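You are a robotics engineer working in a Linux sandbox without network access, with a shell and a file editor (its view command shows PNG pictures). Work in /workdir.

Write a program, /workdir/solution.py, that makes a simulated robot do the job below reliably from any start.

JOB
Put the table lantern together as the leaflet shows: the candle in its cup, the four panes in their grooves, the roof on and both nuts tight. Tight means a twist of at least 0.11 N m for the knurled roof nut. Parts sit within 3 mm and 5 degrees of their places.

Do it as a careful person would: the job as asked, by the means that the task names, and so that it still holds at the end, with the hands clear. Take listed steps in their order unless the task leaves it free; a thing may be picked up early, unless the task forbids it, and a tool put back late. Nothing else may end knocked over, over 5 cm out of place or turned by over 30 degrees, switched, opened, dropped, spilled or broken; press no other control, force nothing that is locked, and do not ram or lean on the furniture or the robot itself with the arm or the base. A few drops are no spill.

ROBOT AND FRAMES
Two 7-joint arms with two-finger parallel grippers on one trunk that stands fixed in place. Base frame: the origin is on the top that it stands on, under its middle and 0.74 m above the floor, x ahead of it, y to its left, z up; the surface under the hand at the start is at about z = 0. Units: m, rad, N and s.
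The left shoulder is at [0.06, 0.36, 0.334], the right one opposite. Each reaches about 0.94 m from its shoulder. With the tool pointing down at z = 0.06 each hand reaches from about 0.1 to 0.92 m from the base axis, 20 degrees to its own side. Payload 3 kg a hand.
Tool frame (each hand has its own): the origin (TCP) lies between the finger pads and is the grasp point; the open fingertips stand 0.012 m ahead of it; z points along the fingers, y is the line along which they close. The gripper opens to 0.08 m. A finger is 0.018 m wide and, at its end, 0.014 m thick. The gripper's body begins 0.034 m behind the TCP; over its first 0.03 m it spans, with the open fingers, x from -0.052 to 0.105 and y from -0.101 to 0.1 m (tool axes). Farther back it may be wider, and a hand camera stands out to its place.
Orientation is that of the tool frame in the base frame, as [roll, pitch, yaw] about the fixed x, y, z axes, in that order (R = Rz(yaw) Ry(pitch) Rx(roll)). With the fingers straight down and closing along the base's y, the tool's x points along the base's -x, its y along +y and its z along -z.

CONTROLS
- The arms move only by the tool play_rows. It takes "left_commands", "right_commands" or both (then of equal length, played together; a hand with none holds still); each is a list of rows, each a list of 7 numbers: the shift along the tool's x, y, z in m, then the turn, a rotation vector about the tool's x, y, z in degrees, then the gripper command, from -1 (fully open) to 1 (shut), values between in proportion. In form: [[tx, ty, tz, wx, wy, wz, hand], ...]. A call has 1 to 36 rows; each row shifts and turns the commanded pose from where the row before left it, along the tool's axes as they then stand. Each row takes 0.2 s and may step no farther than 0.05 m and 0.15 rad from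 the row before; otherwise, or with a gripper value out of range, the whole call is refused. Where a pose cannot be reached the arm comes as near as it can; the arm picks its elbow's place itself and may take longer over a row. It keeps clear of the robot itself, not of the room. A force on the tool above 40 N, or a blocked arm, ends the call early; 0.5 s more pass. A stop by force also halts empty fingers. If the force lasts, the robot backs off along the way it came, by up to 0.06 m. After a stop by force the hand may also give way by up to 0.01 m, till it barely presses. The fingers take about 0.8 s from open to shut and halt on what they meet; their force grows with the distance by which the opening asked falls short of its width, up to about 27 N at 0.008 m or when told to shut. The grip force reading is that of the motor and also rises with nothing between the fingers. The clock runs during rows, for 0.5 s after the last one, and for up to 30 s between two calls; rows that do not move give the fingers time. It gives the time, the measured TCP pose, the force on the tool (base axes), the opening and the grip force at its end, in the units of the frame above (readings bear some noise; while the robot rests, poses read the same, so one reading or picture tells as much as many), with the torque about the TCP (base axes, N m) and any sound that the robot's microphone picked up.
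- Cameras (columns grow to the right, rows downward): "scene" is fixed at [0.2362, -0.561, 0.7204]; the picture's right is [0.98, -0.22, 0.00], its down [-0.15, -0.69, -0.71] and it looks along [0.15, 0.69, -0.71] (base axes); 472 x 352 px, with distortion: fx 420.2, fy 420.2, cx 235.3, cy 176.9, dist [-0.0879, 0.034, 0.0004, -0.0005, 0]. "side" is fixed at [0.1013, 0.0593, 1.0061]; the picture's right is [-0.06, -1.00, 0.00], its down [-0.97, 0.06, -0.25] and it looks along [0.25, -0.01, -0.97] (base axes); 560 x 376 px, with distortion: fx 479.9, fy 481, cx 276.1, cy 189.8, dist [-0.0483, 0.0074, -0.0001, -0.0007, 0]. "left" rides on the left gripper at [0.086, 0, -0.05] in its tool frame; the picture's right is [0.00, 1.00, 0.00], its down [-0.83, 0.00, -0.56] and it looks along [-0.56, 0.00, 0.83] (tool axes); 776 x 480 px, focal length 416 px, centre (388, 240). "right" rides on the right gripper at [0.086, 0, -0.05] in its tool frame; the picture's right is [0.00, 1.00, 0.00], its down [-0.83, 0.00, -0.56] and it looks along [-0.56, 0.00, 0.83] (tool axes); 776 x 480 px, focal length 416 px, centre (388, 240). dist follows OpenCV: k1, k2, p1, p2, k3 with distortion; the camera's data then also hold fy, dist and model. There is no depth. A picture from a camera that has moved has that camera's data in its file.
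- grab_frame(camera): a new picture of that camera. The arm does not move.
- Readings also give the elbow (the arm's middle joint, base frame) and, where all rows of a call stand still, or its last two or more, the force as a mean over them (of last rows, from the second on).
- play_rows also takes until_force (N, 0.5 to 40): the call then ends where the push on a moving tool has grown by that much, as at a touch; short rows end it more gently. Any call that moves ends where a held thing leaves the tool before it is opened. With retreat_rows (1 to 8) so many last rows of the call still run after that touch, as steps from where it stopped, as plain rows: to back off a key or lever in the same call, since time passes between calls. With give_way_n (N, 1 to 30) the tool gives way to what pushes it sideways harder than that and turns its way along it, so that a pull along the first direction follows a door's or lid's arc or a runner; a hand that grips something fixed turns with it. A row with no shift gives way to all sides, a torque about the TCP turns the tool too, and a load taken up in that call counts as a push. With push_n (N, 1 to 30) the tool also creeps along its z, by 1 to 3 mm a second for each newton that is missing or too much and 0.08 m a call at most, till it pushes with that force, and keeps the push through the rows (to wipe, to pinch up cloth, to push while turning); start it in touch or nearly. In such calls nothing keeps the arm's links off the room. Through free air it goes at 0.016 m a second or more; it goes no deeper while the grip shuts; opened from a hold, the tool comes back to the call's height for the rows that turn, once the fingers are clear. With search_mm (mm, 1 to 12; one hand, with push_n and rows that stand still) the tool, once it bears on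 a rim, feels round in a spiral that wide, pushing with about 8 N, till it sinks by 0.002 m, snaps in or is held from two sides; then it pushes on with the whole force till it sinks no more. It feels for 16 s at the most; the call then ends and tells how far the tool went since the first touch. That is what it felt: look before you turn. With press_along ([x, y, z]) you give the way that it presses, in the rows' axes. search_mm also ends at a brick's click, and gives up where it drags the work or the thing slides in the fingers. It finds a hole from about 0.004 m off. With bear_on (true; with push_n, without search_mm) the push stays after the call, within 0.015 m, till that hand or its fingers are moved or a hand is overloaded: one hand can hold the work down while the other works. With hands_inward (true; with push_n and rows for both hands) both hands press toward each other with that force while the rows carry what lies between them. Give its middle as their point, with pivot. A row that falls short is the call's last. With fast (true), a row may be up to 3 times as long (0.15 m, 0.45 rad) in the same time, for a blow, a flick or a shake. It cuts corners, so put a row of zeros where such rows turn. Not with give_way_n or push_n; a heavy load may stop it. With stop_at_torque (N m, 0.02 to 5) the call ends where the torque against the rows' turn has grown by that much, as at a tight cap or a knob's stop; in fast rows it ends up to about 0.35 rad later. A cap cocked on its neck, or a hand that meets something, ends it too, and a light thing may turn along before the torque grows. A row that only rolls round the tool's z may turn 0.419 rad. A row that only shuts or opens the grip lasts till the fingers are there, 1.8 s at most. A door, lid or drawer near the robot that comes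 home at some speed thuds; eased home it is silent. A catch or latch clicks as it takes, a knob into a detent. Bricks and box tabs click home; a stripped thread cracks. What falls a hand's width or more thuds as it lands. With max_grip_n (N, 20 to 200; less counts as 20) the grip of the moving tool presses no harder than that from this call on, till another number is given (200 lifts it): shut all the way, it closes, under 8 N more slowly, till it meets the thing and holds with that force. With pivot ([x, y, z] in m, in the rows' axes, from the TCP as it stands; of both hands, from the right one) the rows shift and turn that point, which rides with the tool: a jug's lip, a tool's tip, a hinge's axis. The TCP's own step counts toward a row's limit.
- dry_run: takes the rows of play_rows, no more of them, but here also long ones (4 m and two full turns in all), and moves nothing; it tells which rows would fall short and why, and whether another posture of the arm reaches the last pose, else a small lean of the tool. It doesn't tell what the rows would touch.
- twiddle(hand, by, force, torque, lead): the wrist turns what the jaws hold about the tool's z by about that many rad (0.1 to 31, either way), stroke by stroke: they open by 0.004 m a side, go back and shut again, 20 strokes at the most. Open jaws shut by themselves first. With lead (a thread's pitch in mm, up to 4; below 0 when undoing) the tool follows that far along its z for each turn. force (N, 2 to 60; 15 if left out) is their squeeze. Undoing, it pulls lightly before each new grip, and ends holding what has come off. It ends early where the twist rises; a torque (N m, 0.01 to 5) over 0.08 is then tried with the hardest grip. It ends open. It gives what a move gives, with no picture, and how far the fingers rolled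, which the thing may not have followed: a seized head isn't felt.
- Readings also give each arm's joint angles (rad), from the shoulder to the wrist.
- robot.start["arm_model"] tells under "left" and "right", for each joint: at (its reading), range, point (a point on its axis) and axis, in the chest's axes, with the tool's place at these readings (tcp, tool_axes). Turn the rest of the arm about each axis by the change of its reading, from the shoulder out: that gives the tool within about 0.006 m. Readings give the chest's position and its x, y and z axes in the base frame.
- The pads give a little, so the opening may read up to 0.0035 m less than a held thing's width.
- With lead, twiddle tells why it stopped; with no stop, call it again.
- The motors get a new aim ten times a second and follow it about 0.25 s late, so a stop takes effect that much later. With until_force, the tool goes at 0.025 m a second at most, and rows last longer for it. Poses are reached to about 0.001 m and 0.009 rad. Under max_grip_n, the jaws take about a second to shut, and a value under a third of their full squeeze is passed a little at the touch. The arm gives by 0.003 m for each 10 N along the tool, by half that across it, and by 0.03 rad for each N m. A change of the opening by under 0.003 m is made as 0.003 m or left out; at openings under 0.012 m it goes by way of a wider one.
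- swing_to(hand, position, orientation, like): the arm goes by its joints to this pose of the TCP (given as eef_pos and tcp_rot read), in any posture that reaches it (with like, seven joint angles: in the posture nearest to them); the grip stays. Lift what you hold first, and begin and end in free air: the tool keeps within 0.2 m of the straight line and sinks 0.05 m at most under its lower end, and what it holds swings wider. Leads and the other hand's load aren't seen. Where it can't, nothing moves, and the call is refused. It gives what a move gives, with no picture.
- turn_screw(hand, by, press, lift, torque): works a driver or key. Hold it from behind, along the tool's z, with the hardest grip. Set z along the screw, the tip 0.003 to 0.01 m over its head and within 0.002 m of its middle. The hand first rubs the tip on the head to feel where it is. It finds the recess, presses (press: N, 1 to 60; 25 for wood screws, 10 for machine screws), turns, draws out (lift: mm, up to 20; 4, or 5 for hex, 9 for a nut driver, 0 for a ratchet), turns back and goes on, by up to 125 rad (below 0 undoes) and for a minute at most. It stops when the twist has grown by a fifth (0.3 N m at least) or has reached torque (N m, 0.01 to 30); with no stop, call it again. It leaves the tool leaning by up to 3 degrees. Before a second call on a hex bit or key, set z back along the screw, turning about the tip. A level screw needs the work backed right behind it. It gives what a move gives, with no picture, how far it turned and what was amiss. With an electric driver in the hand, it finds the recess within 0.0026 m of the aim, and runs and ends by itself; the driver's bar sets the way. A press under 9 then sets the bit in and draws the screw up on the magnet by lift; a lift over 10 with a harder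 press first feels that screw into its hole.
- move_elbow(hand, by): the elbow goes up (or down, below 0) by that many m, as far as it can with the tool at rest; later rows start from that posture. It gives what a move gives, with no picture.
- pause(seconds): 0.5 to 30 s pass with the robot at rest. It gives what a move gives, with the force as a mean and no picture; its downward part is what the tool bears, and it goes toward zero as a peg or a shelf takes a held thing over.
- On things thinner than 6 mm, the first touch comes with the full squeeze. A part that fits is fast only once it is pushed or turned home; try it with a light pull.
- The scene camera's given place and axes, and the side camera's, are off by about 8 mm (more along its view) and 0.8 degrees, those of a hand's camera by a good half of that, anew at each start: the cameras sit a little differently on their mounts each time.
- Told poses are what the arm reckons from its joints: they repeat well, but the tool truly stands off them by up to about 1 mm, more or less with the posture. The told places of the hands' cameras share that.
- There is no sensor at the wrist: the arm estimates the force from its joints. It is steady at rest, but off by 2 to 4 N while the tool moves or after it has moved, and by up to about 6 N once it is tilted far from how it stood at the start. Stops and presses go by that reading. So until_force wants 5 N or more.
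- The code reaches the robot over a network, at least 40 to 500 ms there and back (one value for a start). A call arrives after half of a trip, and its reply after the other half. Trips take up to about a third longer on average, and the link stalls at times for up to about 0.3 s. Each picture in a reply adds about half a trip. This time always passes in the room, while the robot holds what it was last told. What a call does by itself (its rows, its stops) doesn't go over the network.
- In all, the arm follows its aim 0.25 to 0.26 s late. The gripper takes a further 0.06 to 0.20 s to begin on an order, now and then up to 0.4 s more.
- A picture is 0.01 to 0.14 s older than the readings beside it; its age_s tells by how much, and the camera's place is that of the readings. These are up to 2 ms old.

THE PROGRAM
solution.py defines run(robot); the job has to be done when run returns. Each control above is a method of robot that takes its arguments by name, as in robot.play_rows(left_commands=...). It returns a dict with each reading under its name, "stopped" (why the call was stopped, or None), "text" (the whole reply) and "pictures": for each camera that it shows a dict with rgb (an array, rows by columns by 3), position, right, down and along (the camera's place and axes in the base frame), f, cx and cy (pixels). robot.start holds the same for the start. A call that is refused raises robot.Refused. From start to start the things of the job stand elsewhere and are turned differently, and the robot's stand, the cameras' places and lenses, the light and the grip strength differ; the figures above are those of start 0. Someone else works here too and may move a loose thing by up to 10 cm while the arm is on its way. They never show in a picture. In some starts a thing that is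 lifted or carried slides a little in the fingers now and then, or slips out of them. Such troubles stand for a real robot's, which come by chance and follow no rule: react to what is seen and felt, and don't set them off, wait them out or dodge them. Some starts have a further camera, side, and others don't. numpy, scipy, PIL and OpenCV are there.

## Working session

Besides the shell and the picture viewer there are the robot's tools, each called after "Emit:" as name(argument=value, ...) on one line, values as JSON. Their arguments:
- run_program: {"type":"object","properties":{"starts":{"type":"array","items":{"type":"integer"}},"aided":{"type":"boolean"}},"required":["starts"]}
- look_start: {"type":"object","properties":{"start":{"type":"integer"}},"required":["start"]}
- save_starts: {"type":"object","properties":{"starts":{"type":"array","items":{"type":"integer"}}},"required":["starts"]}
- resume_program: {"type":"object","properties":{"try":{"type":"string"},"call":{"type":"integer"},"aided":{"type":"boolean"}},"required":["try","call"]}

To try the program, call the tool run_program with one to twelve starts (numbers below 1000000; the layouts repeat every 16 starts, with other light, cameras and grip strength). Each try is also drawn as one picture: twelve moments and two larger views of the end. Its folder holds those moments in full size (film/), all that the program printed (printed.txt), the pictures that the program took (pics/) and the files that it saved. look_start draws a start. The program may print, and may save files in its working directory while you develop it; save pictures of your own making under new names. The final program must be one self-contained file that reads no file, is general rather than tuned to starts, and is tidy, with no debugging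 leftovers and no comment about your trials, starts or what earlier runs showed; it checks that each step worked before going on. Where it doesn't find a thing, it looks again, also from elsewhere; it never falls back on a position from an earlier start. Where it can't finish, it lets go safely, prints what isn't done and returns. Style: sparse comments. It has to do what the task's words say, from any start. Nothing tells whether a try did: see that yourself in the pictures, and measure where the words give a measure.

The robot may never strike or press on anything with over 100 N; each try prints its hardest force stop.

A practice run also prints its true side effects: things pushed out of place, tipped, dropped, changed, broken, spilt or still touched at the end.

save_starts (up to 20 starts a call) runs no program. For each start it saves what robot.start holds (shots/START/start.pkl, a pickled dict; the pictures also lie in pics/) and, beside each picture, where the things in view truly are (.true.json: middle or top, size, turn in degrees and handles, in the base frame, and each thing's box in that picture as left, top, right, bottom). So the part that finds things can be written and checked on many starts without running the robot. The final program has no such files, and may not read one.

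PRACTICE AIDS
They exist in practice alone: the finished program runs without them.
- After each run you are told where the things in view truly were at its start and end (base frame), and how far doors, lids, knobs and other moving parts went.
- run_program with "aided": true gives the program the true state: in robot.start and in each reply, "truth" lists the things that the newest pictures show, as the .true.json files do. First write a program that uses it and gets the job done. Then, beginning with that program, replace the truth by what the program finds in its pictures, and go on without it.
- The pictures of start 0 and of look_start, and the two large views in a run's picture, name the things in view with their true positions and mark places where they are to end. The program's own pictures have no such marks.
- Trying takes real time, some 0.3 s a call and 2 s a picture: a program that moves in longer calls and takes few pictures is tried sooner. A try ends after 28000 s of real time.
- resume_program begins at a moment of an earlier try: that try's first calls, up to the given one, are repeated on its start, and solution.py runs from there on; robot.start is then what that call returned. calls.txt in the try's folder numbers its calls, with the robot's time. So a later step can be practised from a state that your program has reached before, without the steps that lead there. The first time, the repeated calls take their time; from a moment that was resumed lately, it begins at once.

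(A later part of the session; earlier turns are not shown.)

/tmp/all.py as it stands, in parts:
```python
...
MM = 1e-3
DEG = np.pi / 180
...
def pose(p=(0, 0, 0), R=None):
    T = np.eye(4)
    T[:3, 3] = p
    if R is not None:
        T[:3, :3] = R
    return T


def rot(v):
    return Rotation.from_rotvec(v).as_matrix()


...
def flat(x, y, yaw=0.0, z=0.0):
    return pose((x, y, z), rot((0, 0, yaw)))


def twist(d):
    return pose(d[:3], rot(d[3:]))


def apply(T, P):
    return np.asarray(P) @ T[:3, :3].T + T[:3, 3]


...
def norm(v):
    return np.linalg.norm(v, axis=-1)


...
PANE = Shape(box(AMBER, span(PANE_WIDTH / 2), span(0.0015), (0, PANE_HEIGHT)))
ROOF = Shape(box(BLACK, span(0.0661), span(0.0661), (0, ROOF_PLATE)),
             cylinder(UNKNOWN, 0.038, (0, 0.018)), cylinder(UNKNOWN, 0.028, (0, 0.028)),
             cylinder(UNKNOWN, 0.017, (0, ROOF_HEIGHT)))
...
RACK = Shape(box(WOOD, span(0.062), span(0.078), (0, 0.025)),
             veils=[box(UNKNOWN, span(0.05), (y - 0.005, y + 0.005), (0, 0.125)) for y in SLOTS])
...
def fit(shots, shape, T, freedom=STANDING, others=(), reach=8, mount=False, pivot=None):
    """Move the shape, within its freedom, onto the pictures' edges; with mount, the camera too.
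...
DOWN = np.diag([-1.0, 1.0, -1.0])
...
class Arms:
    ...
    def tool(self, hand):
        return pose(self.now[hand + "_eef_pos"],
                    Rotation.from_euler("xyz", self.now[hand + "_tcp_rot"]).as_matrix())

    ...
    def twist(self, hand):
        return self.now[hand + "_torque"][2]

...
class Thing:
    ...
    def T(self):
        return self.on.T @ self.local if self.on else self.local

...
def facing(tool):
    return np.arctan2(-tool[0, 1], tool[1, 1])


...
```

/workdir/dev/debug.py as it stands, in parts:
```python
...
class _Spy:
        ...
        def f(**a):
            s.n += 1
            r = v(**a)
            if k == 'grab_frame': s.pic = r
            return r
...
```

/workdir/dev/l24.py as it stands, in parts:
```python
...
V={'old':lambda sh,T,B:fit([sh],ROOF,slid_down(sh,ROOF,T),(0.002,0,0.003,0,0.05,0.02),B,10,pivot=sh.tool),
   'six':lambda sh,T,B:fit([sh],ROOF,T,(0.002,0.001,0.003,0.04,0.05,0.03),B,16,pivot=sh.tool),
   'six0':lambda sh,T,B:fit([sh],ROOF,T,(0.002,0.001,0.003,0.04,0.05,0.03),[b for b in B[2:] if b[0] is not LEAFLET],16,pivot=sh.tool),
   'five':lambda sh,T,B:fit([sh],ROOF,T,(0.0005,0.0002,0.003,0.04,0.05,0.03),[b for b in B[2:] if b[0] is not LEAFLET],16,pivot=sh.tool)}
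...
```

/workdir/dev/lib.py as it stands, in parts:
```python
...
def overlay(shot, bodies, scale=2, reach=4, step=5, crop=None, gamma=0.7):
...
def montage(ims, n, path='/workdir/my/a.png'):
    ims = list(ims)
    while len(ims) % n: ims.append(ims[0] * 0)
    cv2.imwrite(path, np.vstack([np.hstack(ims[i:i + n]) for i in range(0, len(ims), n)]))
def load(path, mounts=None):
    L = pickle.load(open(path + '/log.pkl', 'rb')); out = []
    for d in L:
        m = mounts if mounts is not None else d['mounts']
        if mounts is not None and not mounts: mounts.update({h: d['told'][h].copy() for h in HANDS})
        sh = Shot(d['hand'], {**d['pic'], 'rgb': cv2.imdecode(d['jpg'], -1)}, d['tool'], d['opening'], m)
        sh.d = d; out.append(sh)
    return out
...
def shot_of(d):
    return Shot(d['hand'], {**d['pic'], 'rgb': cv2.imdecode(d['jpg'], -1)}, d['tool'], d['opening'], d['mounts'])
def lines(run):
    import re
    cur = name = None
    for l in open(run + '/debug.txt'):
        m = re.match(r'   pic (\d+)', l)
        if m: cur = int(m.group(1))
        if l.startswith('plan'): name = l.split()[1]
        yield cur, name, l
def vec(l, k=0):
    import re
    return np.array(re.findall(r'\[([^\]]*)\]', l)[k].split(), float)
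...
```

```bash
cd /workdir && python3 - <<'E'
s=open('dev/l24.py').read()
a=s[s.index("V={"):s.index("R={k")]
s=s.replace(a,"""V={r:lambda sh,T,B,r=r:max((fit([sh],ROOF,T@pose((0,0,-s)),(0.002,0.001,0.003,0.04,0.05,0.03),B,r,pivot=sh.tool) for s in (0,0.004,-0.004)),key=lambda f:f[1]) for r in (16,26)}
V['one26']=lambda sh,T,B:fit([sh],ROOF,T,(0.002,0.001,0.003,0.04,0.05,0.03),B,26,pivot=sh.tool)
""")
open('dev/l24.py','w').write(s)
E
(python3 dev/l24.py runs/031_start30 > /tmp/a.txt & python3 dev/l24.py runs/031_start{16,17,20,21,22,25,27,29,31} >/tmp/b.txt; wait; cat /tmp/a.txt /tmp/b.txt)
cat > dev/l25.py <<'E'
# pane: sideways offset as seen in the hand, against the truth, and the frame's error
from lib import *
for run in sys.argv[1:]:
    L=pickle.load(open(run+'/log.pkl','rb')); out=[]
    for i,name,l in lines(run):
        if name!='pane': continue
        if l.startswith('held'): h=inv(L[i]['tool'])@flat(0,0,facing(L[i]['tool'])); h[:3,3]=vec(l)*MM; first=True
        if l.startswith('regard'): h=h@twist(np.r_[vec(l)*MM,vec(l,1)*DEG])
        if l.startswith('track frame'): F=vec(l)*MM
        if l.startswith('near frame') and first:
            first=False; sh=shot_of(L[i]); T=sh.tool@h; F=F+vec(l)*MM
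            S,share=fit([sh],PANE,T,(0,0.002,0,0.02,0,0.02),reach=6)
            y=[apply(inv(T)@S,(x,0,0))[1]*1000 for x in (-0.0485,0.0485)]
            tp=min((apply(inv(T),t['centre']) for t in L[i]['truth'] if t['name'].endswith('pane')),key=lambda p:norm(p-(0,0,0.0595)))*1000
            tf=[T[:3,:3].T@(t['centre']-F)*1000 for t in L[i]['truth'] if t['name'].endswith('frame')][0]
            out.append(f'{sh.hand[0]} seen {y[0]:4.1f} {y[1]:4.1f} s{share:.1f} pane {tp[0]:4.1f} {tp[1]:4.1f} fr {tf[0]:4.1f} {tf[1]:4.1f}')
    print(run[-2:],*out,sep=' | ')
E
python3 dev/l25.py runs/031_start*
```

```text
57 | -0.2  0.0 -0.8  0.1  0.0  1.0 | -0.2  0.0 -0.8  0.1  0.0  1.0 | -0.2  0.0 -0.8  0.1  0.0  1.0
58 | -0.1  0.2  0.3 -0.2 -0.0  1.0 | -0.1  0.2  0.3 -0.2 -0.0  1.0 |  0.8  0.7 -3.8  0.4  0.1  0.5
59 | -0.3  0.6 -1.2 -0.5 -0.2  1.0 | -0.3  0.6 -1.2 -0.5 -0.2  1.0 | -0.3  0.6 -1.3 -0.4 -0.2  1.0
61 |  0.8  0.1 -2.8  0.0 -0.3  1.0 |  0.8  0.1 -2.8  0.0 -0.3  1.0 | -0.2  0.5 -0.1 -0.4 -0.1  1.0
62 |  0.2 -0.0 -0.9  0.2 -0.2  1.0 |  0.2 -0.0 -0.9  0.2 -0.2  1.0 |  0.2 -0.1 -0.8  0.2 -0.2  1.0
64 | -0.3 -0.2 -0.2 -0.6 -0.1  1.0 | -0.3 -0.2 -0.2 -0.6 -0.1  1.0 | -0.3 -0.2 -0.2 -0.6 -0.1  1.0
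65 | -0.1  0.3 -1.1  0.2 -0.1  1.0 | -0.1  0.3 -1.1  0.2 -0.1  1.0 | -0.1  0.2 -1.1  0.1 -0.1  1.0
16 19 [ 0.1   0.03 -1.1   0.03  0.13  0.98] [0.55 0.3  1.04 0.39 0.3  0.02] [1.74 0.77 3.73 0.77 0.58 1.  ]
26 19 [ 0.1   0.   -1.1  -0.03  0.14  0.98] [0.54 0.35 0.98 0.42 0.3  0.02] [1.77 0.92 3.47 0.9  0.58 1.  ]
one26 19 [-0.03  0.03 -0.85 -0.05  0.15  0.95] [0.37 0.33 0.76 0.4  0.28 0.12] [0.78 0.88 3.82 0.86 0.58 1.  ]
16 32 [ 0.26  0.02 -0.75  0.14  0.13  0.99] [0.42 0.38 0.38 0.24 0.3  0.02] [0.96 0.95 1.43 0.69 0.64 1.  ]
26 32 [ 0.26  0.02 -0.75  0.14  0.14  0.99] [0.42 0.38 0.38 0.24 0.3  0.02] [0.96 0.95 1.43 0.69 0.64 1.  ]
one26 32 [ 0.26  0.02 -0.75  0.14  0.14  0.99] [0.42 0.38 0.37 0.23 0.3  0.03] [0.96 0.95 1.43 0.54 0.64 1.  ]
16 | l seen -0.2 -0.5 s0.9 pane -0.6  0.6 fr -0.2  0.6 | l seen -0.2 -0.7 s0.9 pane -0.4  0.3 fr  0.4  0.4 | r seen -0.7 -0.4 s0.6 pane -0.2  0.5 fr  0.5  0.4 | r seen -0.6  0.5 s0.7 pane  0.2  0.3 fr  0.5 -0.2
17 | l seen -0.4 -1.1 s0.6 pane  0.2 -0.0 fr  0.7 -0.3 | l seen  0.3 -0.5 s0.7 pane -1.4  0.2 fr -1.0 -0.2 | l seen  0.5  0.7 s0.7 pane -0.6  1.3 fr -0.2  0.7 | l seen  0.4 -0.4 s0.6 pane  0.1  0.7 fr  0.3  0.6
20 | r seen  0.3 -0.3 s0.7 pane -0.4  0.2 fr -0.0  0.5 | r seen  0.4  0.4 s0.7 pane  0.1 -0.1 fr  0.9 -0.0 | l seen  0.9  0.8 s0.9 pane -0.1 -0.3 fr -0.1 -0.4 | l seen  0.8  0.2 s1.0 pane  0.2  0.1 fr -0.0  0.3
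21 | l seen -0.2 -1.1 s0.6 pane  0.3 -0.3 fr  0.9  0.2 | l seen -0.3 -1.1 s0.5 pane -0.3  0.1 fr  0.3 -0.4 | l seen -0.3 -1.1 s0.6 pane  0.4 -0.2 fr  0.5  0.3 | l seen -0.3 -1.0 s0.6 pane -0.7  0.6 fr -0.5  0.4
22 | r seen -0.4 -0.8 s0.6 pane -0.4 -0.2 fr  0.7 -0.5 | r seen -0.4  0.1 s0.7 pane -1.6 -0.1 fr -0.4 -1.1 | r seen -0.4  0.0 s0.6 pane -1.5 -0.2 fr -0.5 -0.2 | l seen -0.4 -0.1 s0.6 pane -1.2  0.4 fr -0.8  0.4
25 | l seen -1.2 -0.8 s0.8 pane -0.8  0.3 fr  0.2  1.5 | l seen -0.1  0.3 s0.6 pane -0.9 -0.1 fr -1.7 -0.7 | l seen  0.1  1.2 s0.6 pane -1.0 -0.1 fr -1.5 -0.5 | l seen  0.1  1.6 s0.5 pane -0.0 -1.6 fr  0.0 -2.3
27 | r seen -0.5 -0.4 s0.6 pane -0.3 -0.1 fr -0.4  0.2 | r seen -0.6  0.0 s0.7 pane -0.4 -0.7 fr  0.4 -0.1 | l seen -0.6 -1.2 s0.8 pane -0.8 -0.0 fr -0.5 -0.1 | l seen -0.8 -1.1 s0.8 pane -1.2  0.7 fr -0.2  0.3
29 | l seen -0.2 -0.5 s0.7 pane -0.0 -0.1 fr  0.6 -0.4 | l seen -0.2 -0.1 s0.7 pane -0.5  0.0 fr -0.3 -1.0 | l seen -0.3 -0.2 s0.6 pane  0.2  0.4 fr  0.6 -0.2 | l seen -0.2 -0.2 s0.7 pane  0.3  0.7 fr  0.2  0.8
30 | r seen  0.4  1.2 s0.8 pane -0.3 -0.2 fr  0.3 -0.7 | r seen  0.4  1.4 s0.8 pane -0.5 -0.0 fr  0.2 -0.6 | r seen  0.4  1.3 s0.8 pane -0.8 -0.1 fr -0.8 -0.8 | l seen  0.4  0.9 s0.9 pane -0.1 -0.6 fr  0.5  0.8
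31 | l seen -1.0 -1.4 s0.8 pane -1.2  0.0 fr -0.1  0.7 | l seen -1.0 -1.2 s0.8 pane -1.0 -0.7 fr -0.9 -0.0 | l seen -1.0 -1.0 s0.8 pane -0.7 -0.7 fr -0.2 -0.0 | l seen -1.1 -0.9 s0.9 pane -0.7 -0.3 fr -0.3 -0.6
```

```bash
cd /workdir && cat > dev/l26.py <<'E'
# how well commanded poses are reached while lowering panes
from lib import *
import re
rows=[]
for run in sys.argv[1:]:
    P=[]
    for i,name,l in lines(run):
        if l.startswith('near frame'): P=P[-1:]; nf=vec(l)*(float(l.split()[-1])>0.5)
        if re.match(r'   \[\d+ ',l): l2=l[l.index(' p ['):]; P.append(pose(vec(l2)*MM,rot(vec(l2,1)*DEG)@DOWN))
        if l.startswith('short') and name=='pane':
            g=P[-1][:3,3]-vec(l)*MM; R=P[-1][:2,:2].T
            e=[np.r_[R@((T[:3,3]-g)[:2]*1000+(k==0)*nf[:2]),(R@T[:2,2])[1]*107] for k,T in enumerate(P[:3])]
            rows.append(np.ravel(e))
            if run[-2:] in('25','17'): print(run[-2:],i,*[x.round(1) for x in e])
rows=np.array(rows); print(rows.mean(0),rows.std(0)); print((rows[:,6:]-rows[:,3:6]).std(0),(rows[:,6:]-rows[:,:3]).std(0))
E
python3 dev/l26.py runs/031_start*
```

```text
17 29 [-0.1 -0.3 -0.4] [ 0.1 -0.4 -0.2] [ 0.4 -0.4 -0.2]
17 39 [-0.   0.3  0.1] [-0.3  0.3 -0.2] [-0.1  0.3 -0.2]
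17 51 [-0.   0.3 -0.2] [-0.2  0.6 -0.4] [-0.1  0.6 -0.2]
17 58 [-0.   0.5  0.2] [0.2 0.3 0.2] [-0.1  0.1  0. ]
25 29 [ 0.2 -0.1 -0.2] [ 0.2 -0.2 -0.2] [ 0.2 -0.6  0.2]
25 36 [-0.1 -0.2 -0.5] [ 0.3  0.  -0.7] [ 0.   0.1 -0.7]
25 43 [-0.4 -0.3 -0.4] [-1.   0.  -0.6] [-0.3 -0.2 -0.6]
25 50 [-0.2 -0.1 -0.1] [-0.1  0.2 -0.1] [ 0.4  0.8 -0.2]
25 53 [ 0.1 -0.2  0.6] [-0.3  0.4  0.6] [0.3 0.3 0.4]
25 56 [0.3 0.8 0.4] [-0.1  0.1  0.2] [0.3 0.9 0.2]
25 59 [0.5 0.5 0.2] [-0.   0.1  0.2] [0.4 0.7 0.2]
25 62 [0.6 0.3 0.2] [ 0.8  0.6 -0.1] [ 0.4  0.7 -0.1]
25 65 [0.2 0.1 0.2] [0.  0.3 0.1] [-0.4  0.6  0.1]
[-0.02  0.1  -0.   -0.13  0.12 -0.03 -0.01  0.09 -0.04] [0.32 0.32 0.28 0.31 0.27 0.3  0.28 0.36 0.29]
[0.31 0.34 0.1 ] [0.38 0.38 0.13]
```

```bash
cd /workdir && cat > dev/v11.py <<'E'
from lib import *
ims=[]
for run in sys.argv[1:]:
    L=pickle.load(open(run+'/log.pkl','rb'))
    for i,name,l in lines(run):
        if l.startswith('track rack'): T=flat(*vec(l)[:2]*MM,float(l[l.index(']')+1:].split()[0])*DEG)
        if l.startswith('near rack') and float(l.split()[-1])<0.43:
            ims.append(overlay(shot_of(L[i]),[(RACK,T)],scale=1,reach=6))
montage(ims[:4],2)
E
python3 dev/v11.py runs/031_start{17,22}
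```

```text
(no output)
```

View /workdir/my/a.png

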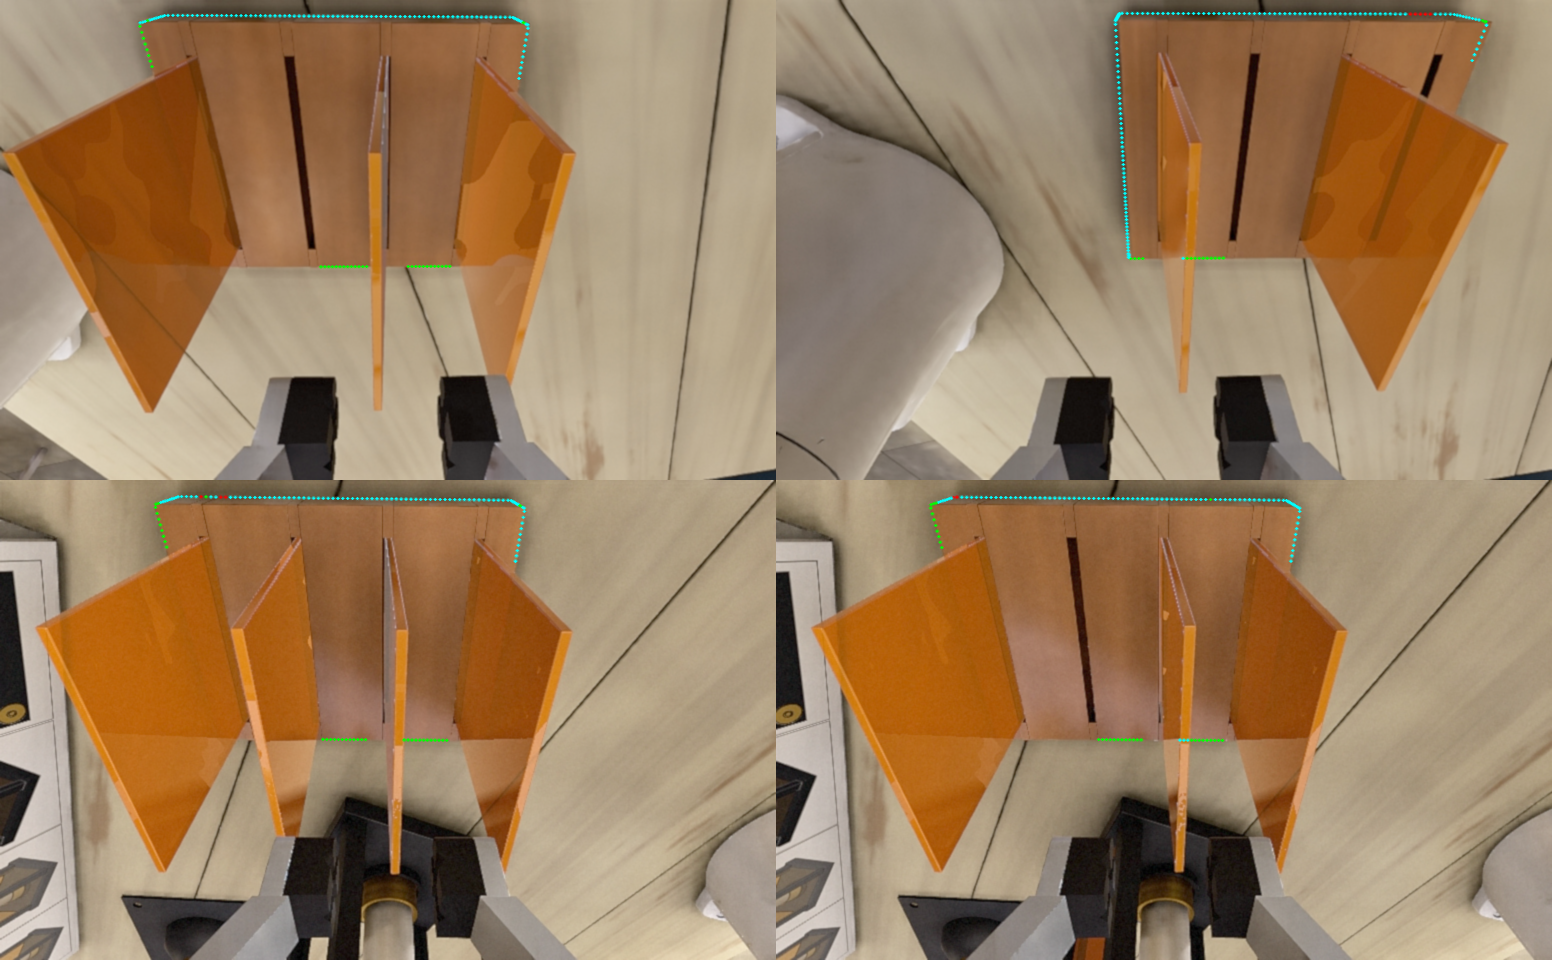

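```bash
cd /workdir && cat build.sh && wc -l dev/p*.py && cat dev/p0_head.py dev/p1_shapes.py
```

```text
#!/bin/bash
cd /workdir; cat dev/p[0-9]*.py "$@" > solution.py; python3 -m py_compile solution.py
   65 dev/p0_head.py
  125 dev/p1_shapes.py
  348 dev/p2_vision.py
  186 dev/p4_arm.py
   91 dev/p5_plan.py
  158 dev/p6_job.py
  411 dev/p7_work.py
   11 dev/p8_run.py
 1395 total
"""Assemble the table lantern: cup, candle, four panes, roof, two nuts."""
import itertools
from collections import Counter
from contextlib import contextmanager
from dataclasses import dataclass
from functools import cached_property

import cv2
import numpy as np
from numpy.linalg import inv
from scipy import ndimage
from scipy.spatial.transform import Rotation

MM = 1e-3
DEG = np.pi / 180
HANDS = ("left", "right")


# ---------------------------------------------------------------- geometry

def pose(p=(0, 0, 0), R=None):
    T = np.eye(4)
    T[:3, 3] = p
    if R is not None:
        T[:3, :3] = R
    return T


def rot(v):
    return Rotation.from_rotvec(v).as_matrix()


def rotvec(R):
    return Rotation.from_matrix(R[:3, :3]).as_rotvec()


def flat(x, y, yaw=0.0, z=0.0):
    return pose((x, y, z), rot((0, 0, yaw)))


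def twist(d):
    return pose(d[:3], rot(d[3:]))


def apply(T, P):
    return np.asarray(P) @ T[:3, :3].T + T[:3, 3]


def heading(T):
    return np.arctan2(T[1, 0], T[0, 0])


def wrap(a, period=2 * np.pi):
    return (a + period / 2) % period - period / 2


def norm(v):
    return np.linalg.norm(v, axis=-1)


def gap(A, B):
    """Distance and angle between two poses."""
    return norm(A[:3, 3] - B[:3, 3]), norm(rotvec(inv(A) @ B))


# ------------------------------------------------------------------ shapes

UNKNOWN, BLACK, BRASS, AMBER, WAX, WOOD = range(1, 7)
# Per material: the mix of balanced red, green and blue that is high on it, the level that
# this mix exceeds there, and the least step at its border.
TELLS = np.array([[0, 0, 0], [0, 0, 0], [-0.5, -0.5, 0], [0.6, 0.4, -1], [1, -0.3, -0.7],
                  [-0.6, -0.4, 1.3], [1, -0.7, -0.3]])
LEVEL = np.array([0, 0, -0.55, 0.15, 0.15, 0.2, 0.08])
CONTRAST = np.array([0, 0, 0.1, 0.08, 0.06, 0.05, 0.04])


def box(stuff, x, y, z):
    lo, hi = np.sort([x, y, z], axis=1).T
    return stuff, False, (lo + hi) / 2, (hi - lo) / 2


def cylinder(stuff, radius, z, x=0.0, y=0.0):
    return stuff, True, (x, y, (z[0] + z[1]) / 2), (radius, radius, (z[1] - z[0]) / 2)


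def span(half):
    return -half, half


class Shape:
    """Boxes and upright cylinders in a thing's own frame; veils only hide what lies behind them."""

    def __init__(self, *solids, veils=()):
        self.stuff, self.round, self.centre, self.half = (np.array(a) for a in zip(*solids, *veils))
        self.solids = solids

    def cast(self, eye, d):
        """Ray parameter at which each ray enters each solid."""
        o = (eye - self.centre) / self.half
        d = d[:, None] / self.half
        d[np.abs(d) < 1e-9] = 1e-9
        mid, reach = -o / d, 1 / np.abs(d)
        a = d[..., 0] ** 2 + d[..., 1] ** 2
        b = (o[:, 0] * d[..., 0] + o[:, 1] * d[..., 1]) / a
        disc = b * b - (o[:, 0] ** 2 + o[:, 1] ** 2 - 1) / a
        mid[:, self.round, :2] = -b[:, self.round, None]
        reach[:, self.round, :2] = (np.sign(disc) * np.sqrt(np.abs(disc)))[:, self.round, None]
        enter, leave = (mid - reach).max(2), (mid + reach).min(2)
        return np.where((enter < leave) & (enter > 0), enter, np.inf)

    def edges(self, eye, step):
        """Points on all edges and contours: their solid, place within it and direction."""
        parts = []
        for i, (centre, half) in enumerate(zip(self.centre, self.half)):
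            if self.round[i]:
                a = np.linspace(0, 2 * np.pi, max(16, int(9 * half[0] / step)), endpoint=False)
                c, s = np.cos(a), np.sin(a)
                parts += [(i, np.column_stack([c, s, z + 0 * a]), np.column_stack([-s, c, 0 * a]))
                          for z in (-1, 1)]
                e = eye[:2] - centre[:2]
                a = np.arctan2(e[1], e[0]) + np.arccos(min(1, half[0] / norm(e))) * np.array([1, -1])
                lines = [(2, (np.cos(t), np.sin(t))) for t in a]
            else:
                lines = itertools.product(range(3), itertools.product((-1, 1), repeat=2))
            for axis, corner in lines:
                n = int(np.ceil(2 * half[axis] / step))
                unit = np.insert(np.tile(np.array(corner, float), (n, 1)), axis,
                                 (np.arange(n) * 2 + 1) / n - 1, axis=1)
                parts.append((i, unit, np.tile(np.eye(3)[axis], (n, 1))))
        return (np.concatenate([np.full(len(u), i) for i, u, _ in parts]),
                np.vstack([p[1] for p in parts]), np.vstack([p[2] for p in parts]))

    @cached_property
    def points(self):
        """Points on the walls of all solids."""
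        walls = []
        for _, is_round, centre, half in self.solids:
            a = np.linspace(0, 2 * np.pi, 8 * int(1 + 120 * max(half[:2])), endpoint=False)
            ring = np.column_stack([np.cos(a), np.sin(a), 0 * a])
            ring /= 1 if is_round else np.abs(ring).max(1)[:, None]
            walls += [centre + half * (ring + (0, 0, z)) for z in np.linspace(-1, 1, 2 + int(90 * half[2]))]
        return np.vstack(walls)


def finger_shape(opening):
    y = opening / 2
    return Shape(*(solid for s in (-1, 1) for solid in (
        box(BLACK, span(0.0105), (s * (y + 0.0004), s * (y + 0.017)), (-0.012, 0.0135)),
        box(UNKNOWN, span(0.0135), (s * (y + 0.004), s * (y + 0.03)), (-0.04, -0.003)))))


FLOOR, POST_TOP, STUD_TOP, STUD, GROOVE = 0.018, 0.1387, 0.152, 0.0542, 0.052
CUP_HEIGHT, CUP_FLOOR, CANDLE_HEIGHT, NUT_HEIGHT = 0.026, 0.0043, 0.078, 0.014
PANE_WIDTH, PANE_HEIGHT, SLOT_FLOOR = 0.097, 0.119, 0.005
SLOTS = (-0.06, -0.02, 0.02, 0.06)
ROOF_PLATE, ROOF_HEIGHT = 0.003, 0.057


def frame_solids():
    yield box(BLACK, span(0.064), span(0.064), (0, FLOOR))
    core, near, inner, outer = (49.9, 59.1), (45.3, 49.9), (45.3, 49.2), (54.6, 59.1)
    for sx, sy in itertools.product((-MM, MM), repeat=2):
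        for x, y in ((core, core), (near, outer), (outer, near), (inner, inner)):
            yield box(BLACK, np.multiply(x, sx), np.multiply(y, sy), (FLOOR, POST_TOP))
    for s in (-STUD, STUD):
        yield cylinder(BRASS, 0.00295, (POST_TOP, STUD_TOP - 0.0008), s, s)


FRAME = Shape(*frame_solids())
STUD_END = Shape(cylinder(BRASS, 0.003, (POST_TOP, STUD_TOP - 0.0012)), cylinder(BRASS, 0.0025, (POST_TOP, STUD_TOP)),
                 cylinder(UNKNOWN, 0.004, (POST_TOP, POST_TOP + ROOF_PLATE)))
CUP = Shape(*(cylinder(BRASS, radius, (0.0022, CUP_HEIGHT + 0.0008)) for radius in (0.0221, 0.0195)))
CANDLE = Shape(cylinder(WAX, 0.0179, (0.003, CANDLE_HEIGHT - 0.0014)), cylinder(WAX, 0.0172, (0.07, CANDLE_HEIGHT)))
PANE = Shape(box(AMBER, span(PANE_WIDTH / 2), span(0.0015), (0, PANE_HEIGHT)))
ROOF = Shape(box(BLACK, span(0.0661), span(0.0661), (0, ROOF_PLATE)),
             cylinder(UNKNOWN, 0.038, (0, 0.018)), cylinder(UNKNOWN, 0.028, (0, 0.028)),
             cylinder(UNKNOWN, 0.017, (0, ROOF_HEIGHT)))
EAVES = Shape(box(UNKNOWN, span(0.066), span(0.066), (-0.13, 0)))
NUT = Shape(cylinder(BRASS, 0.0098, (0.0006, NUT_HEIGHT)))
RACK = Shape(box(WOOD, span(0.062), span(0.078), (0, 0.025)),
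             veils=[box(UNKNOWN, span(0.05), (y - 0.005, y + 0.005), (0, 0.125)) for y in SLOTS])
LEAFLET = Shape(*(box(UNKNOWN, span(0.21), (0.64 * z - 0.097, 0.097), (z, z + 0.0265))
                  for z in np.arange(10) * 0.0265))
MAST = Shape(cylinder(UNKNOWN, 0.053, (0, 0.05)), box(UNKNOWN, (-0.12, 0.05), span(0.024), (0, 0.105)),
             box(UNKNOWN, (-0.12, -0.02), span(0.024), (0, 0.6)))
ARM_FEET = Shape(*(solid for y in (-0.36, 0.36) for solid in (
    box(UNKNOWN, (-0.1, 0.08), (y - 0.1, y + 0.1), (0, 0.08)), cylinder(UNKNOWN, 0.085, (0, 0.148), 0.06, y),
    cylinder(UNKNOWN, 0.056, (0, 0.5), 0.06, y))))
ROBOT = [(MAST, np.eye(4)), (ARM_FEET, np.eye(4))]
```

```bash
cd /workdir && cat dev/p2_vision.py
```

```text
# ------------------------------------------------------------------ vision

class Shot:
    """A hand camera's picture, with the tool pose and the opening it was taken at."""

    def __init__(self, hand, picture, tool, opening, mounts, table=None):
        self.hand, self.tool, self.opening, self.mounts = hand, tool, opening, mounts
        self.f, self.centre = picture["f"], np.array([picture["cx"], picture["cy"]]) - 0.5
        rgb = np.asarray(picture["rgb"], np.float32)
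        self.size = np.array(rgb.shape[1::-1])
        self.table = table_colour(rgb) if table is None else table
        self.rgb = cv2.GaussianBlur(rgb / self.table, (0, 0), 0.6)

    @property
    def camera(self):
        return self.tool @ self.mounts[self.hand]

    def project(self, P):
        C = apply(inv(self.camera), P)
        return self.f * C[..., :2] / np.maximum(C[..., 2:], 1e-3) + self.centre

    def rays(self, uv):
        d = np.concatenate([(uv - self.centre) / self.f, np.ones_like(uv[..., :1])], -1)
        return d @ self.camera[:3, :3].T

    def on_plane(self, uv, z):
        d, eye = self.rays(np.asarray(uv, float)), self.camera[:3, 3]
        return eye + d * ((z - eye[2]) / d[..., 2:])

    def inside(self, uv, margin=0):
        return np.all((uv >= margin) & (uv <= self.size - 1 - margin), axis=-1)

    def sample(self, uv, image=None):
        grid = uv.reshape(-1, uv.shape[-2], 2).astype(np.float32)
        image = self.rgb if image is None else image
        out = cv2.remap(image, grid, None, cv2.INTER_LINEAR, borderMode=cv2.BORDER_REPLICATE)
        return out.reshape(uv.shape[:-1] + image.shape[2:])

    def hits(self, uv, bodies):
        """Depth and material of what each pixel shows, among the bodies and the fingers."""
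        d = self.rays(uv)
        depth, stuff = np.full(len(d), np.inf), np.zeros(len(d), int)
        for shape, T in [*bodies, (finger_shape(self.opening), self.tool)]:
            t = shape.cast(apply(inv(T), self.camera[:3, 3]), d @ T[:3, :3])
            k, t = t.argmin(1), t.min(1)
            nearer = t < depth
            depth[nearer], stuff[nearer] = t[nearer], shape.stuff[k[nearer]]
        return depth, stuff


def table_colour(rgb):
    """Median colour of the light wood, by which pictures are balanced."""
    px = rgb[::6, ::6].reshape(-1, 3) + 1
    r, g, b = px.T
    wood = (g > 45) & (g / r > 0.72) & (g / r < 1.03) & (b / g > 0.55) & (b / g < 0.93)
    return np.median(px[wood] if wood.sum() > 50 else px, axis=0)


def outline(shot, shape, T, others, step):
    """Points of the shape that the shot should show on a border between two materials."""
    eye = apply(inv(T), shot.camera[:3, 3])
    index, unit, along = shape.edges(eye, step * norm(eye - shape.centre.mean(0)) / shot.f)
    P = shape.centre[index] + shape.half[index] * unit
    W = apply(T, P)
    uv = shot.project(W)
    depth = apply(inv(shot.camera), W)[:, 2]
    tangent = shot.project(W + 1e-4 * along @ T[:3, :3].T) - uv
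    keep = (shot.inside(uv, 5) & (depth > 0.02) & (norm(tangent) * depth > 0.1e-4 * shot.f)
            & (shape.stuff[index] != UNKNOWN))
    index, unit, P, uv, depth, tangent = (a[keep] for a in (index, unit, P, uv, depth, tangent))
    normal = tangent[:, ::-1] * (1, -1) / norm(tangent)[:, None]
    own = shape.stuff[index]
    bodies = [(shape, T), *others]
    (d0, s0), (d1, s1) = (shot.hits(uv + k * normal, bodies) for k in (-0.7, 0.7))
    flip = s1 == own
    normal[flip] *= -1
    d_in, s_in = np.where(flip, d1, d0), np.where(flip, s1, s0)
    d_out, s_out = np.where(flip, d0, d1), np.where(flip, s0, s1)
    s_far = shot.hits(uv + 3.5 * normal, bodies)[1]
    keep = ((s_in == own) & (s_out != own) & (s_far == s_out) & (s_out != UNKNOWN)
            & (d_in > depth - 0.006) & (d_out > depth - 0.003))
    return dict(index=index[keep], unit=unit[keep], P=P[keep], uv=uv[keep],
                normal=normal[keep], own=own[keep], behind=s_out[keep])


def find_edges(shot, pts, reach):
    """Offset of the picture's edge from each outline point along its normal; NaN for none."""
    if not len(pts["uv"]):
        return np.zeros(0)
    s = np.arange(-reach - 2.5, reach + 2.6, 0.5)
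    n = pts["normal"][:, None]
    line = pts["uv"][:, None] + s[:, None] * n
    side = n[..., ::-1] * (1, -1)
    rgb = sum(shot.sample(line + k * side) for k in (-1.2, 0, 1.2)) / 3
    value = np.einsum("nsc,nc->ns", rgb, TELLS[pts["own"]])
    drop = value[:, :-4] - value[:, 4:]
    s = s[2:-2]
    peak = (drop[:, 1:-1] >= drop[:, :-2]) & (drop[:, 1:-1] > drop[:, 2:])
    within = value[:, :-6] > LEVEL[pts["own"], None]
    score = np.where(peak & within, np.minimum(drop[:, 1:-1], 0.45), 0)
    k = (score * np.exp(-0.5 * (s[1:-1] / reach) ** 2)).argmax(1)
    i = np.arange(len(k))
    a, b, c = drop[i, k], drop[i, k + 1], drop[i, k + 2]
    offset = s[k + 1] + 0.25 * (a - c) / np.minimum(a - 2 * b + c, -1e-6)
    return np.where(score[i, k] > CONTRAST[pts["own"]], offset, np.nan)


def slopes(shot, W, normal):
    """How an outline point's offset changes with a twist of the camera, in its own axes."""
    C = apply(inv(shot.camera), W)
    g = np.column_stack([normal, -(normal * C[:, :2]).sum(1) / C[:, 2]]) * shot.f / C[:, 2:]
    return np.hstack([g, np.cross(C, g)])


def adjoint(T):
    R, p = T[:3, :3], T[:3, 3]
    return np.block([[R, np.cross(p, R.T).T], [np.zeros((3, 3)), R]])


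STANDING = (0.05, 0.05, 0, 0, 0, 0.3)


def fit(shots, shape, T, freedom=STANDING, others=(), reach=8, mount=False, pivot=None):
    """Move the shape, within its freedom, onto the pictures' edges; with mount, the camera too.

    The freedom is along and about the axes of the pivot, or else the shape's own.
    Returns the pose and the share of its outline that lies on an edge.
    """
    prior = (np.r_[freedom, np.repeat([0.005, 0.012], 3) * mount] + 1e-7) ** -2
    about = np.eye(4) if pivot is None else inv(T) @ pivot
    moved, good, count = np.zeros(12), 0, 0
    for r in [reach, *np.geomspace(reach, 2, 5), 2]:
        H, g, good, count = np.diag(prior), -prior * moved, 0, 0
        for shot in shots:
            pts = outline(shot, shape, T, others, 5)
            offset = find_edges(shot, pts, r)
            seen = ~np.isnan(offset)
            G = slopes(shot, apply(T, pts["P"][seen]), pts["normal"][seen])
            J = np.hstack([G @ adjoint(inv(shot.camera) @ T @ about), -G])
            e = offset[seen]
            w = 1 / (1 + (e / (0.4 * r)) ** 2) ** 2 / (0.5 * r) ** 2
            H, g = H + J.T @ (J * w[:, None]), g + J.T @ (w * e)
            good, count = good + (np.abs(e) < 1.3).sum(), count + len(offset)
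        step = np.linalg.solve(H, g)
        moved += step
        T = T @ about @ twist(step[:6]) @ inv(about)
        if mount:
            shots[0].mounts[shots[0].hand] = shots[0].mounts[shots[0].hand] @ twist(step[6:])
    return T, good / max(count, 15)


def ramp(x, a, b):
    return np.clip((x - a) / (b - a), 0, 1)


def likeness(shot, stuff):
    """Per pixel, from 0 to 1: how much it looks like the material."""
    r, g, b = shot.rgb.transpose(2, 0, 1) + 0.02
    if stuff == BLACK:
        return ramp(r + g, 1.0, 0.7) * ramp(b / r, 0.55, 0.8)
    if stuff == WAX:
        return ramp(b / (r + g), 0.53, 0.58) * ramp(g, 0.6, 0.85)
    if stuff == BRASS:
        return ramp(b / r, 0.72, 0.56) * ramp(g / r, 0.55, 0.72) * ramp(r, 0.3, 0.5)
    return ramp(g / r, 0.88, 0.76) * ramp(r, 0.3, 0.5) * ramp(b / r, 0.85, 0.7)


def unhidden(shot, others):
    """Quarter-size mask of the pixels that show neither the fingers nor the other bodies."""
    w, h = shot.size // 4
    pixels = np.stack(np.meshgrid(np.arange(w), np.arange(h)), -1).reshape(-1, 2) * 4 + 1.5
    hidden = np.isfinite(shot.hits(pixels, others)[0]).reshape(h, w)
    return (~ndimage.binary_dilation(hidden)).astype(np.float32)


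def seen_as(shots, masks, stuff, P):
    """Likeness at points (rows by columns by 3), averaged over the shots that show them."""
    total, count = np.zeros(P.shape[:2], np.float32), np.zeros(P.shape[:2], np.float32)
    for shot, mask in zip(shots, masks):
        uv = shot.project(P)
        shown = shot.inside(uv) * shot.sample((uv - 1.5) / 4, mask)
        total += shown * shot.sample(uv, likeness(shot, stuff))
        count += shown
    return total / np.maximum(count, 0.5)


def disc(stuff, z, inner, outer):
    return [(stuff, z, 1, lambda u, v: np.hypot(u, v) < inner),
            (stuff, z, -1, lambda u, v: np.abs(np.hypot(u, v) - outer) < 0.004)]


def slab(stuff, z, a, b):
    return [(stuff, z, 1, lambda u, v: np.abs(np.maximum(abs(u) - a, abs(v) - b) + 0.012) < 0.009),
            (stuff, z, -1, lambda u, v: np.abs(np.maximum(abs(u) - a, abs(v) - b) - 0.012) < 0.006)]


def posts(u, v):
    return (np.abs(abs(u) - 0.052) < 0.006) & (np.abs(abs(v) - 0.052) < 0.006)


def strip(z, weight, shift=0.0):
    return WAX, z, weight, lambda u, v: (abs(u) < 0.205) & (np.abs(v + 0.095 - 0.64 * z - shift) < 0.007)


@dataclass
class Kind:
    """A sort of thing: its shape, its look in level slices, the turn after which it repeats,
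    and the height, width and jaw opening at which it is taken."""
    name: str
    shape: Shape
    slices: list
    period: float = 0.0
    height: float = 0.0
    width: float = 0.0
    opening: float = 0.0


KINDS = {k.name: k for k in (
    Kind("frame", FRAME, slab(BLACK, 0.015, 0.064, 0.064) + [(BLACK, 0.125, 0.5, posts)], np.pi / 2),
    Kind("roof", ROOF, slab(BLACK, 0.003, 0.066, 0.066), np.pi / 2, 0.047, 0.034, 0.056),
    Kind("rack", RACK, slab(WOOD, 0.022, 0.062, 0.078), np.pi),
    Kind("cup", CUP, disc(BRASS, 0.015, 0.02, 0.034), 0, 0.024, 0.044, 0.062),
    Kind("candle", CANDLE, disc(WAX, CANDLE_HEIGHT, 0.016, 0.026), 0, 0.06, 0.036, 0.056),
    Kind("pane", PANE, [], np.pi, PANE_HEIGHT - 0.012, 0.003, 0.024),
    Kind("nut", NUT, disc(BRASS, 0.009, 0.009, 0.02), 0, 0.0155, 0.0196, 0.029),
    Kind("leaflet", LEAFLET, [strip(0.008, 0.6), strip(0.008, -0.8, -0.018), strip(0.07, 0.2),
                              strip(0.14, 0.2)], 2 * np.pi))}


def candidates(shots, kind, others, centre=(0.35, 0.0), radius=0.65, level=0.0):
    """Standing poses where the slices fit best, with their scores."""
    cell = 0.006 if kind.name == "leaflet" else 0.003 if kind.period else 0.002
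    half = 0.24 if kind.name == "leaflet" else 0.12 if kind.period else 0.04
    ticks = np.arange(-int((radius + half) / cell), int((radius + half) / cell) + 1) * cell
    X, Y = np.meshgrid(centre[0] + ticks, centre[1] + ticks)
    masks = [unhidden(shot, others) for shot in shots]
    maps = {key: seen_as(shots, masks, key[0], np.stack([X, Y, 0 * X + key[1] + level], -1))
            for key in {s[:2] for s in kind.slices}}
    x, y = np.meshgrid(*[np.arange(-int(half / cell), int(half / cell) + 1) * cell] * 2)
    best, turn = np.full(X.shape, -9.0), np.zeros(X.shape)
    for yaw in np.arange(0, kind.period + 1e-9, 3 * DEG):
        u, v = x * np.cos(yaw) + y * np.sin(yaw), y * np.cos(yaw) - x * np.sin(yaw)
        kernels = {key: np.zeros(x.shape, np.float32) for key in maps}
        for stuff, z, weight, region in kind.slices:
            kernels[stuff, z] += weight * region(u, v) / region(u, v).sum()
        score = sum(cv2.filter2D(maps[key], -1, kernels[key]) for key in maps)
        turn[score > best] = yaw
        best = np.maximum(best, score)
    best[np.hypot(X - centre[0], Y - centre[1]) > radius] = -9
    peaks = np.argwhere((best == ndimage.maximum_filter(best, int(half / 2 / cell) * 2 + 1))
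                        & (best > 0.25))
    peaks = sorted(map(tuple, peaks), key=lambda p: -best[p])[:5]
    return [(flat(X[p], Y[p], turn[p]), best[p]) for p in peaks]


def studs_shown(shots, T):
    """How much brass the shots show at the places of the frame's studs."""
    P = apply(T, [[(s, s, STUD_TOP - 0.005) for s in (-STUD, STUD)]])
    return seen_as(shots, [unhidden(shot, ()) for shot in shots], BRASS, P).mean()


def circled(shots, T):
    """Pose of the frame in shots from around it. The error that turns with the hand goes to the mount."""
    J, seen = [1e-3 * np.eye(4)], [1e-3 * np.r_[T[:2, 3], 0, 0]]
    for shot in shots:
        for S, _ in candidates([shot], KINDS["frame"], ROBOT, T[:2, 3], 0.05)[:1]:
            J.append(np.hstack([np.eye(2), -shot.tool[:2, :2]]))
            seen.append(S[:2, 3])
    x, y, *error = np.linalg.lstsq(np.vstack(J), np.concatenate(seen), rcond=None)[0]
    shots[0].mounts[shots[0].hand][:2, 3] += error
    T = fit(shots, FRAME, flat(x, y, heading(T)), reach=16, mount=True)[0]
    return max((T, T @ flat(0, 0, np.pi / 2)), key=lambda T: studs_shown(shots, T))


def holes_shown(shots, T):
    """How much lighter than the plate around them the shots show the places of the roof's holes."""
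    a = np.arange(12) * np.pi / 6
    rings = np.multiply.outer([0.0015, 0.0075], np.column_stack([np.cos(a), np.sin(a), 0 * a]))
    steps = []
    for shot, s in itertools.product(shots, (-STUD, STUD)):
        uv = shot.project(apply(T, rings + (s, s, ROOF_PLATE / 2)))
        if shot.inside(uv).all() and np.isinf(shot.hits(uv[1], ())[0]).all():
            hole, plate = np.median(shot.sample(uv)[..., 0], axis=1)
            steps.append(hole - plate)
    return np.mean(steps or [0])


def search(shots, kind, others, **area):
    """Poses of the things of this kind that the shots show, the surest first."""
    found = []
    for T, score in candidates(shots, kind, others, **area):
        share = 1
        if kind.name != "leaflet":
            T, share = fit(shots, kind.shape, T, others=others)
        dbg('     cand', kind.name, T[:3, 3] * 1000, round(heading(T) / DEG, 1), round(score, 2), round(share, 2))
        if share > 0.4 and score * share > 0.3:
            found.append((score * share, T))
    return [T for _, T in sorted(found, key=lambda f: -f[0])]


def slid_down(shot, shape, T):
    """Pose of a gripped thing after the slide along its axis that explains its level edges best."""
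    index, unit, along = shape.edges(apply(inv(T), shot.camera[:3, 3]), 0.001)
    level = (np.abs(along @ T[:3, :3].T @ shot.tool[:3, 1]) > 0.7) & (shape.stuff[index] != UNKNOWN)
    P = (shape.centre[index] + shape.half[index] * unit)[level]

    def support(T):
        W = apply(T, P)
        uv = shot.project(W)
        uv = uv[shot.inside(uv, 4) & (shot.hits(uv, [(shape, T)])[0] > apply(inv(shot.camera), W)[:, 2] - MM)]
        step = norm(np.subtract(*shot.sample(np.stack([uv + (0, 2), uv - (0, 2)])))) if len(uv) else []
        return np.tanh(np.divide(step, 0.4)).sum() / max(len(uv), 10)

    slides = np.arange(-8, 56) * MM / 2
    scores = [support(T @ pose((0, 0, -s))) / (1 + 20 * abs(s)) + 0.06 * (s == 0) for s in slides]
    return T @ pose((0, 0, -slides[np.argmax(scores)]))


def pane_corner(shot, T, corner, reach):
    """Row at which the near edge of a pane that is seen edge-on ends, or None."""
    at, inner = shot.project(apply(T, [corner, (*corner[:2], PANE_HEIGHT / 2)]))
    out = (at - inner) / norm(at - inner)
    s = np.arange(-reach, 25, 0.5)
    line = at + s[:, None] * out
    rgb = shot.sample(np.stack([line + k * out[::-1] * (1, -1) for k in (-1.5, 0, 1.5)])).mean(0)
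    step = norm(rgb[6:] - rgb[:-6])
    peak = (step == ndimage.maximum_filter1d(step, 9)) & (step > 0.15)
    k = (np.minimum(step, 0.35) * peak * np.exp(-2 * (s[3:-3] / reach) ** 2)).argmax()
    return line[k + 3, 1] if peak[k] else None


def pane_in_hand(shot, T, freedom, ends=(PANE_HEIGHT,), reach=60):
    """Pose of a gripped pane within its plane, from the ends of its near edge."""
    seen = fit([shot], PANE, T, (0, 0.002, 0, 0.02, 0, 0.02), reach=6)[0] if 0 in ends else T
    corners = [(-PANE_WIDTH / 2, 0, z) for z in ends]
    rows = [pane_corner(shot, seen, corner, reach) for corner in corners]
    prior = np.add(freedom, 1e-7) ** -2
    grip, moved = pose(shot.tool[:3, 3], T[:3, :3]), np.zeros(6)
    for _ in range(4):
        H, g = np.diag(prior), -prior * moved
        for corner, row in zip(corners, rows):
            if row is not None:
                P = apply(grip @ twist(moved) @ inv(grip) @ T, [corner])
                J = (slopes(shot, P, np.array([[0.0, 1.0]])) @ adjoint(inv(shot.camera) @ grip))[0]
                H, g = H + np.outer(J, J), g + J * (row - shot.project(P)[0, 1])
        moved += np.linalg.solve(H, g)
    return grip @ twist(moved) @ inv(grip) @ T
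```

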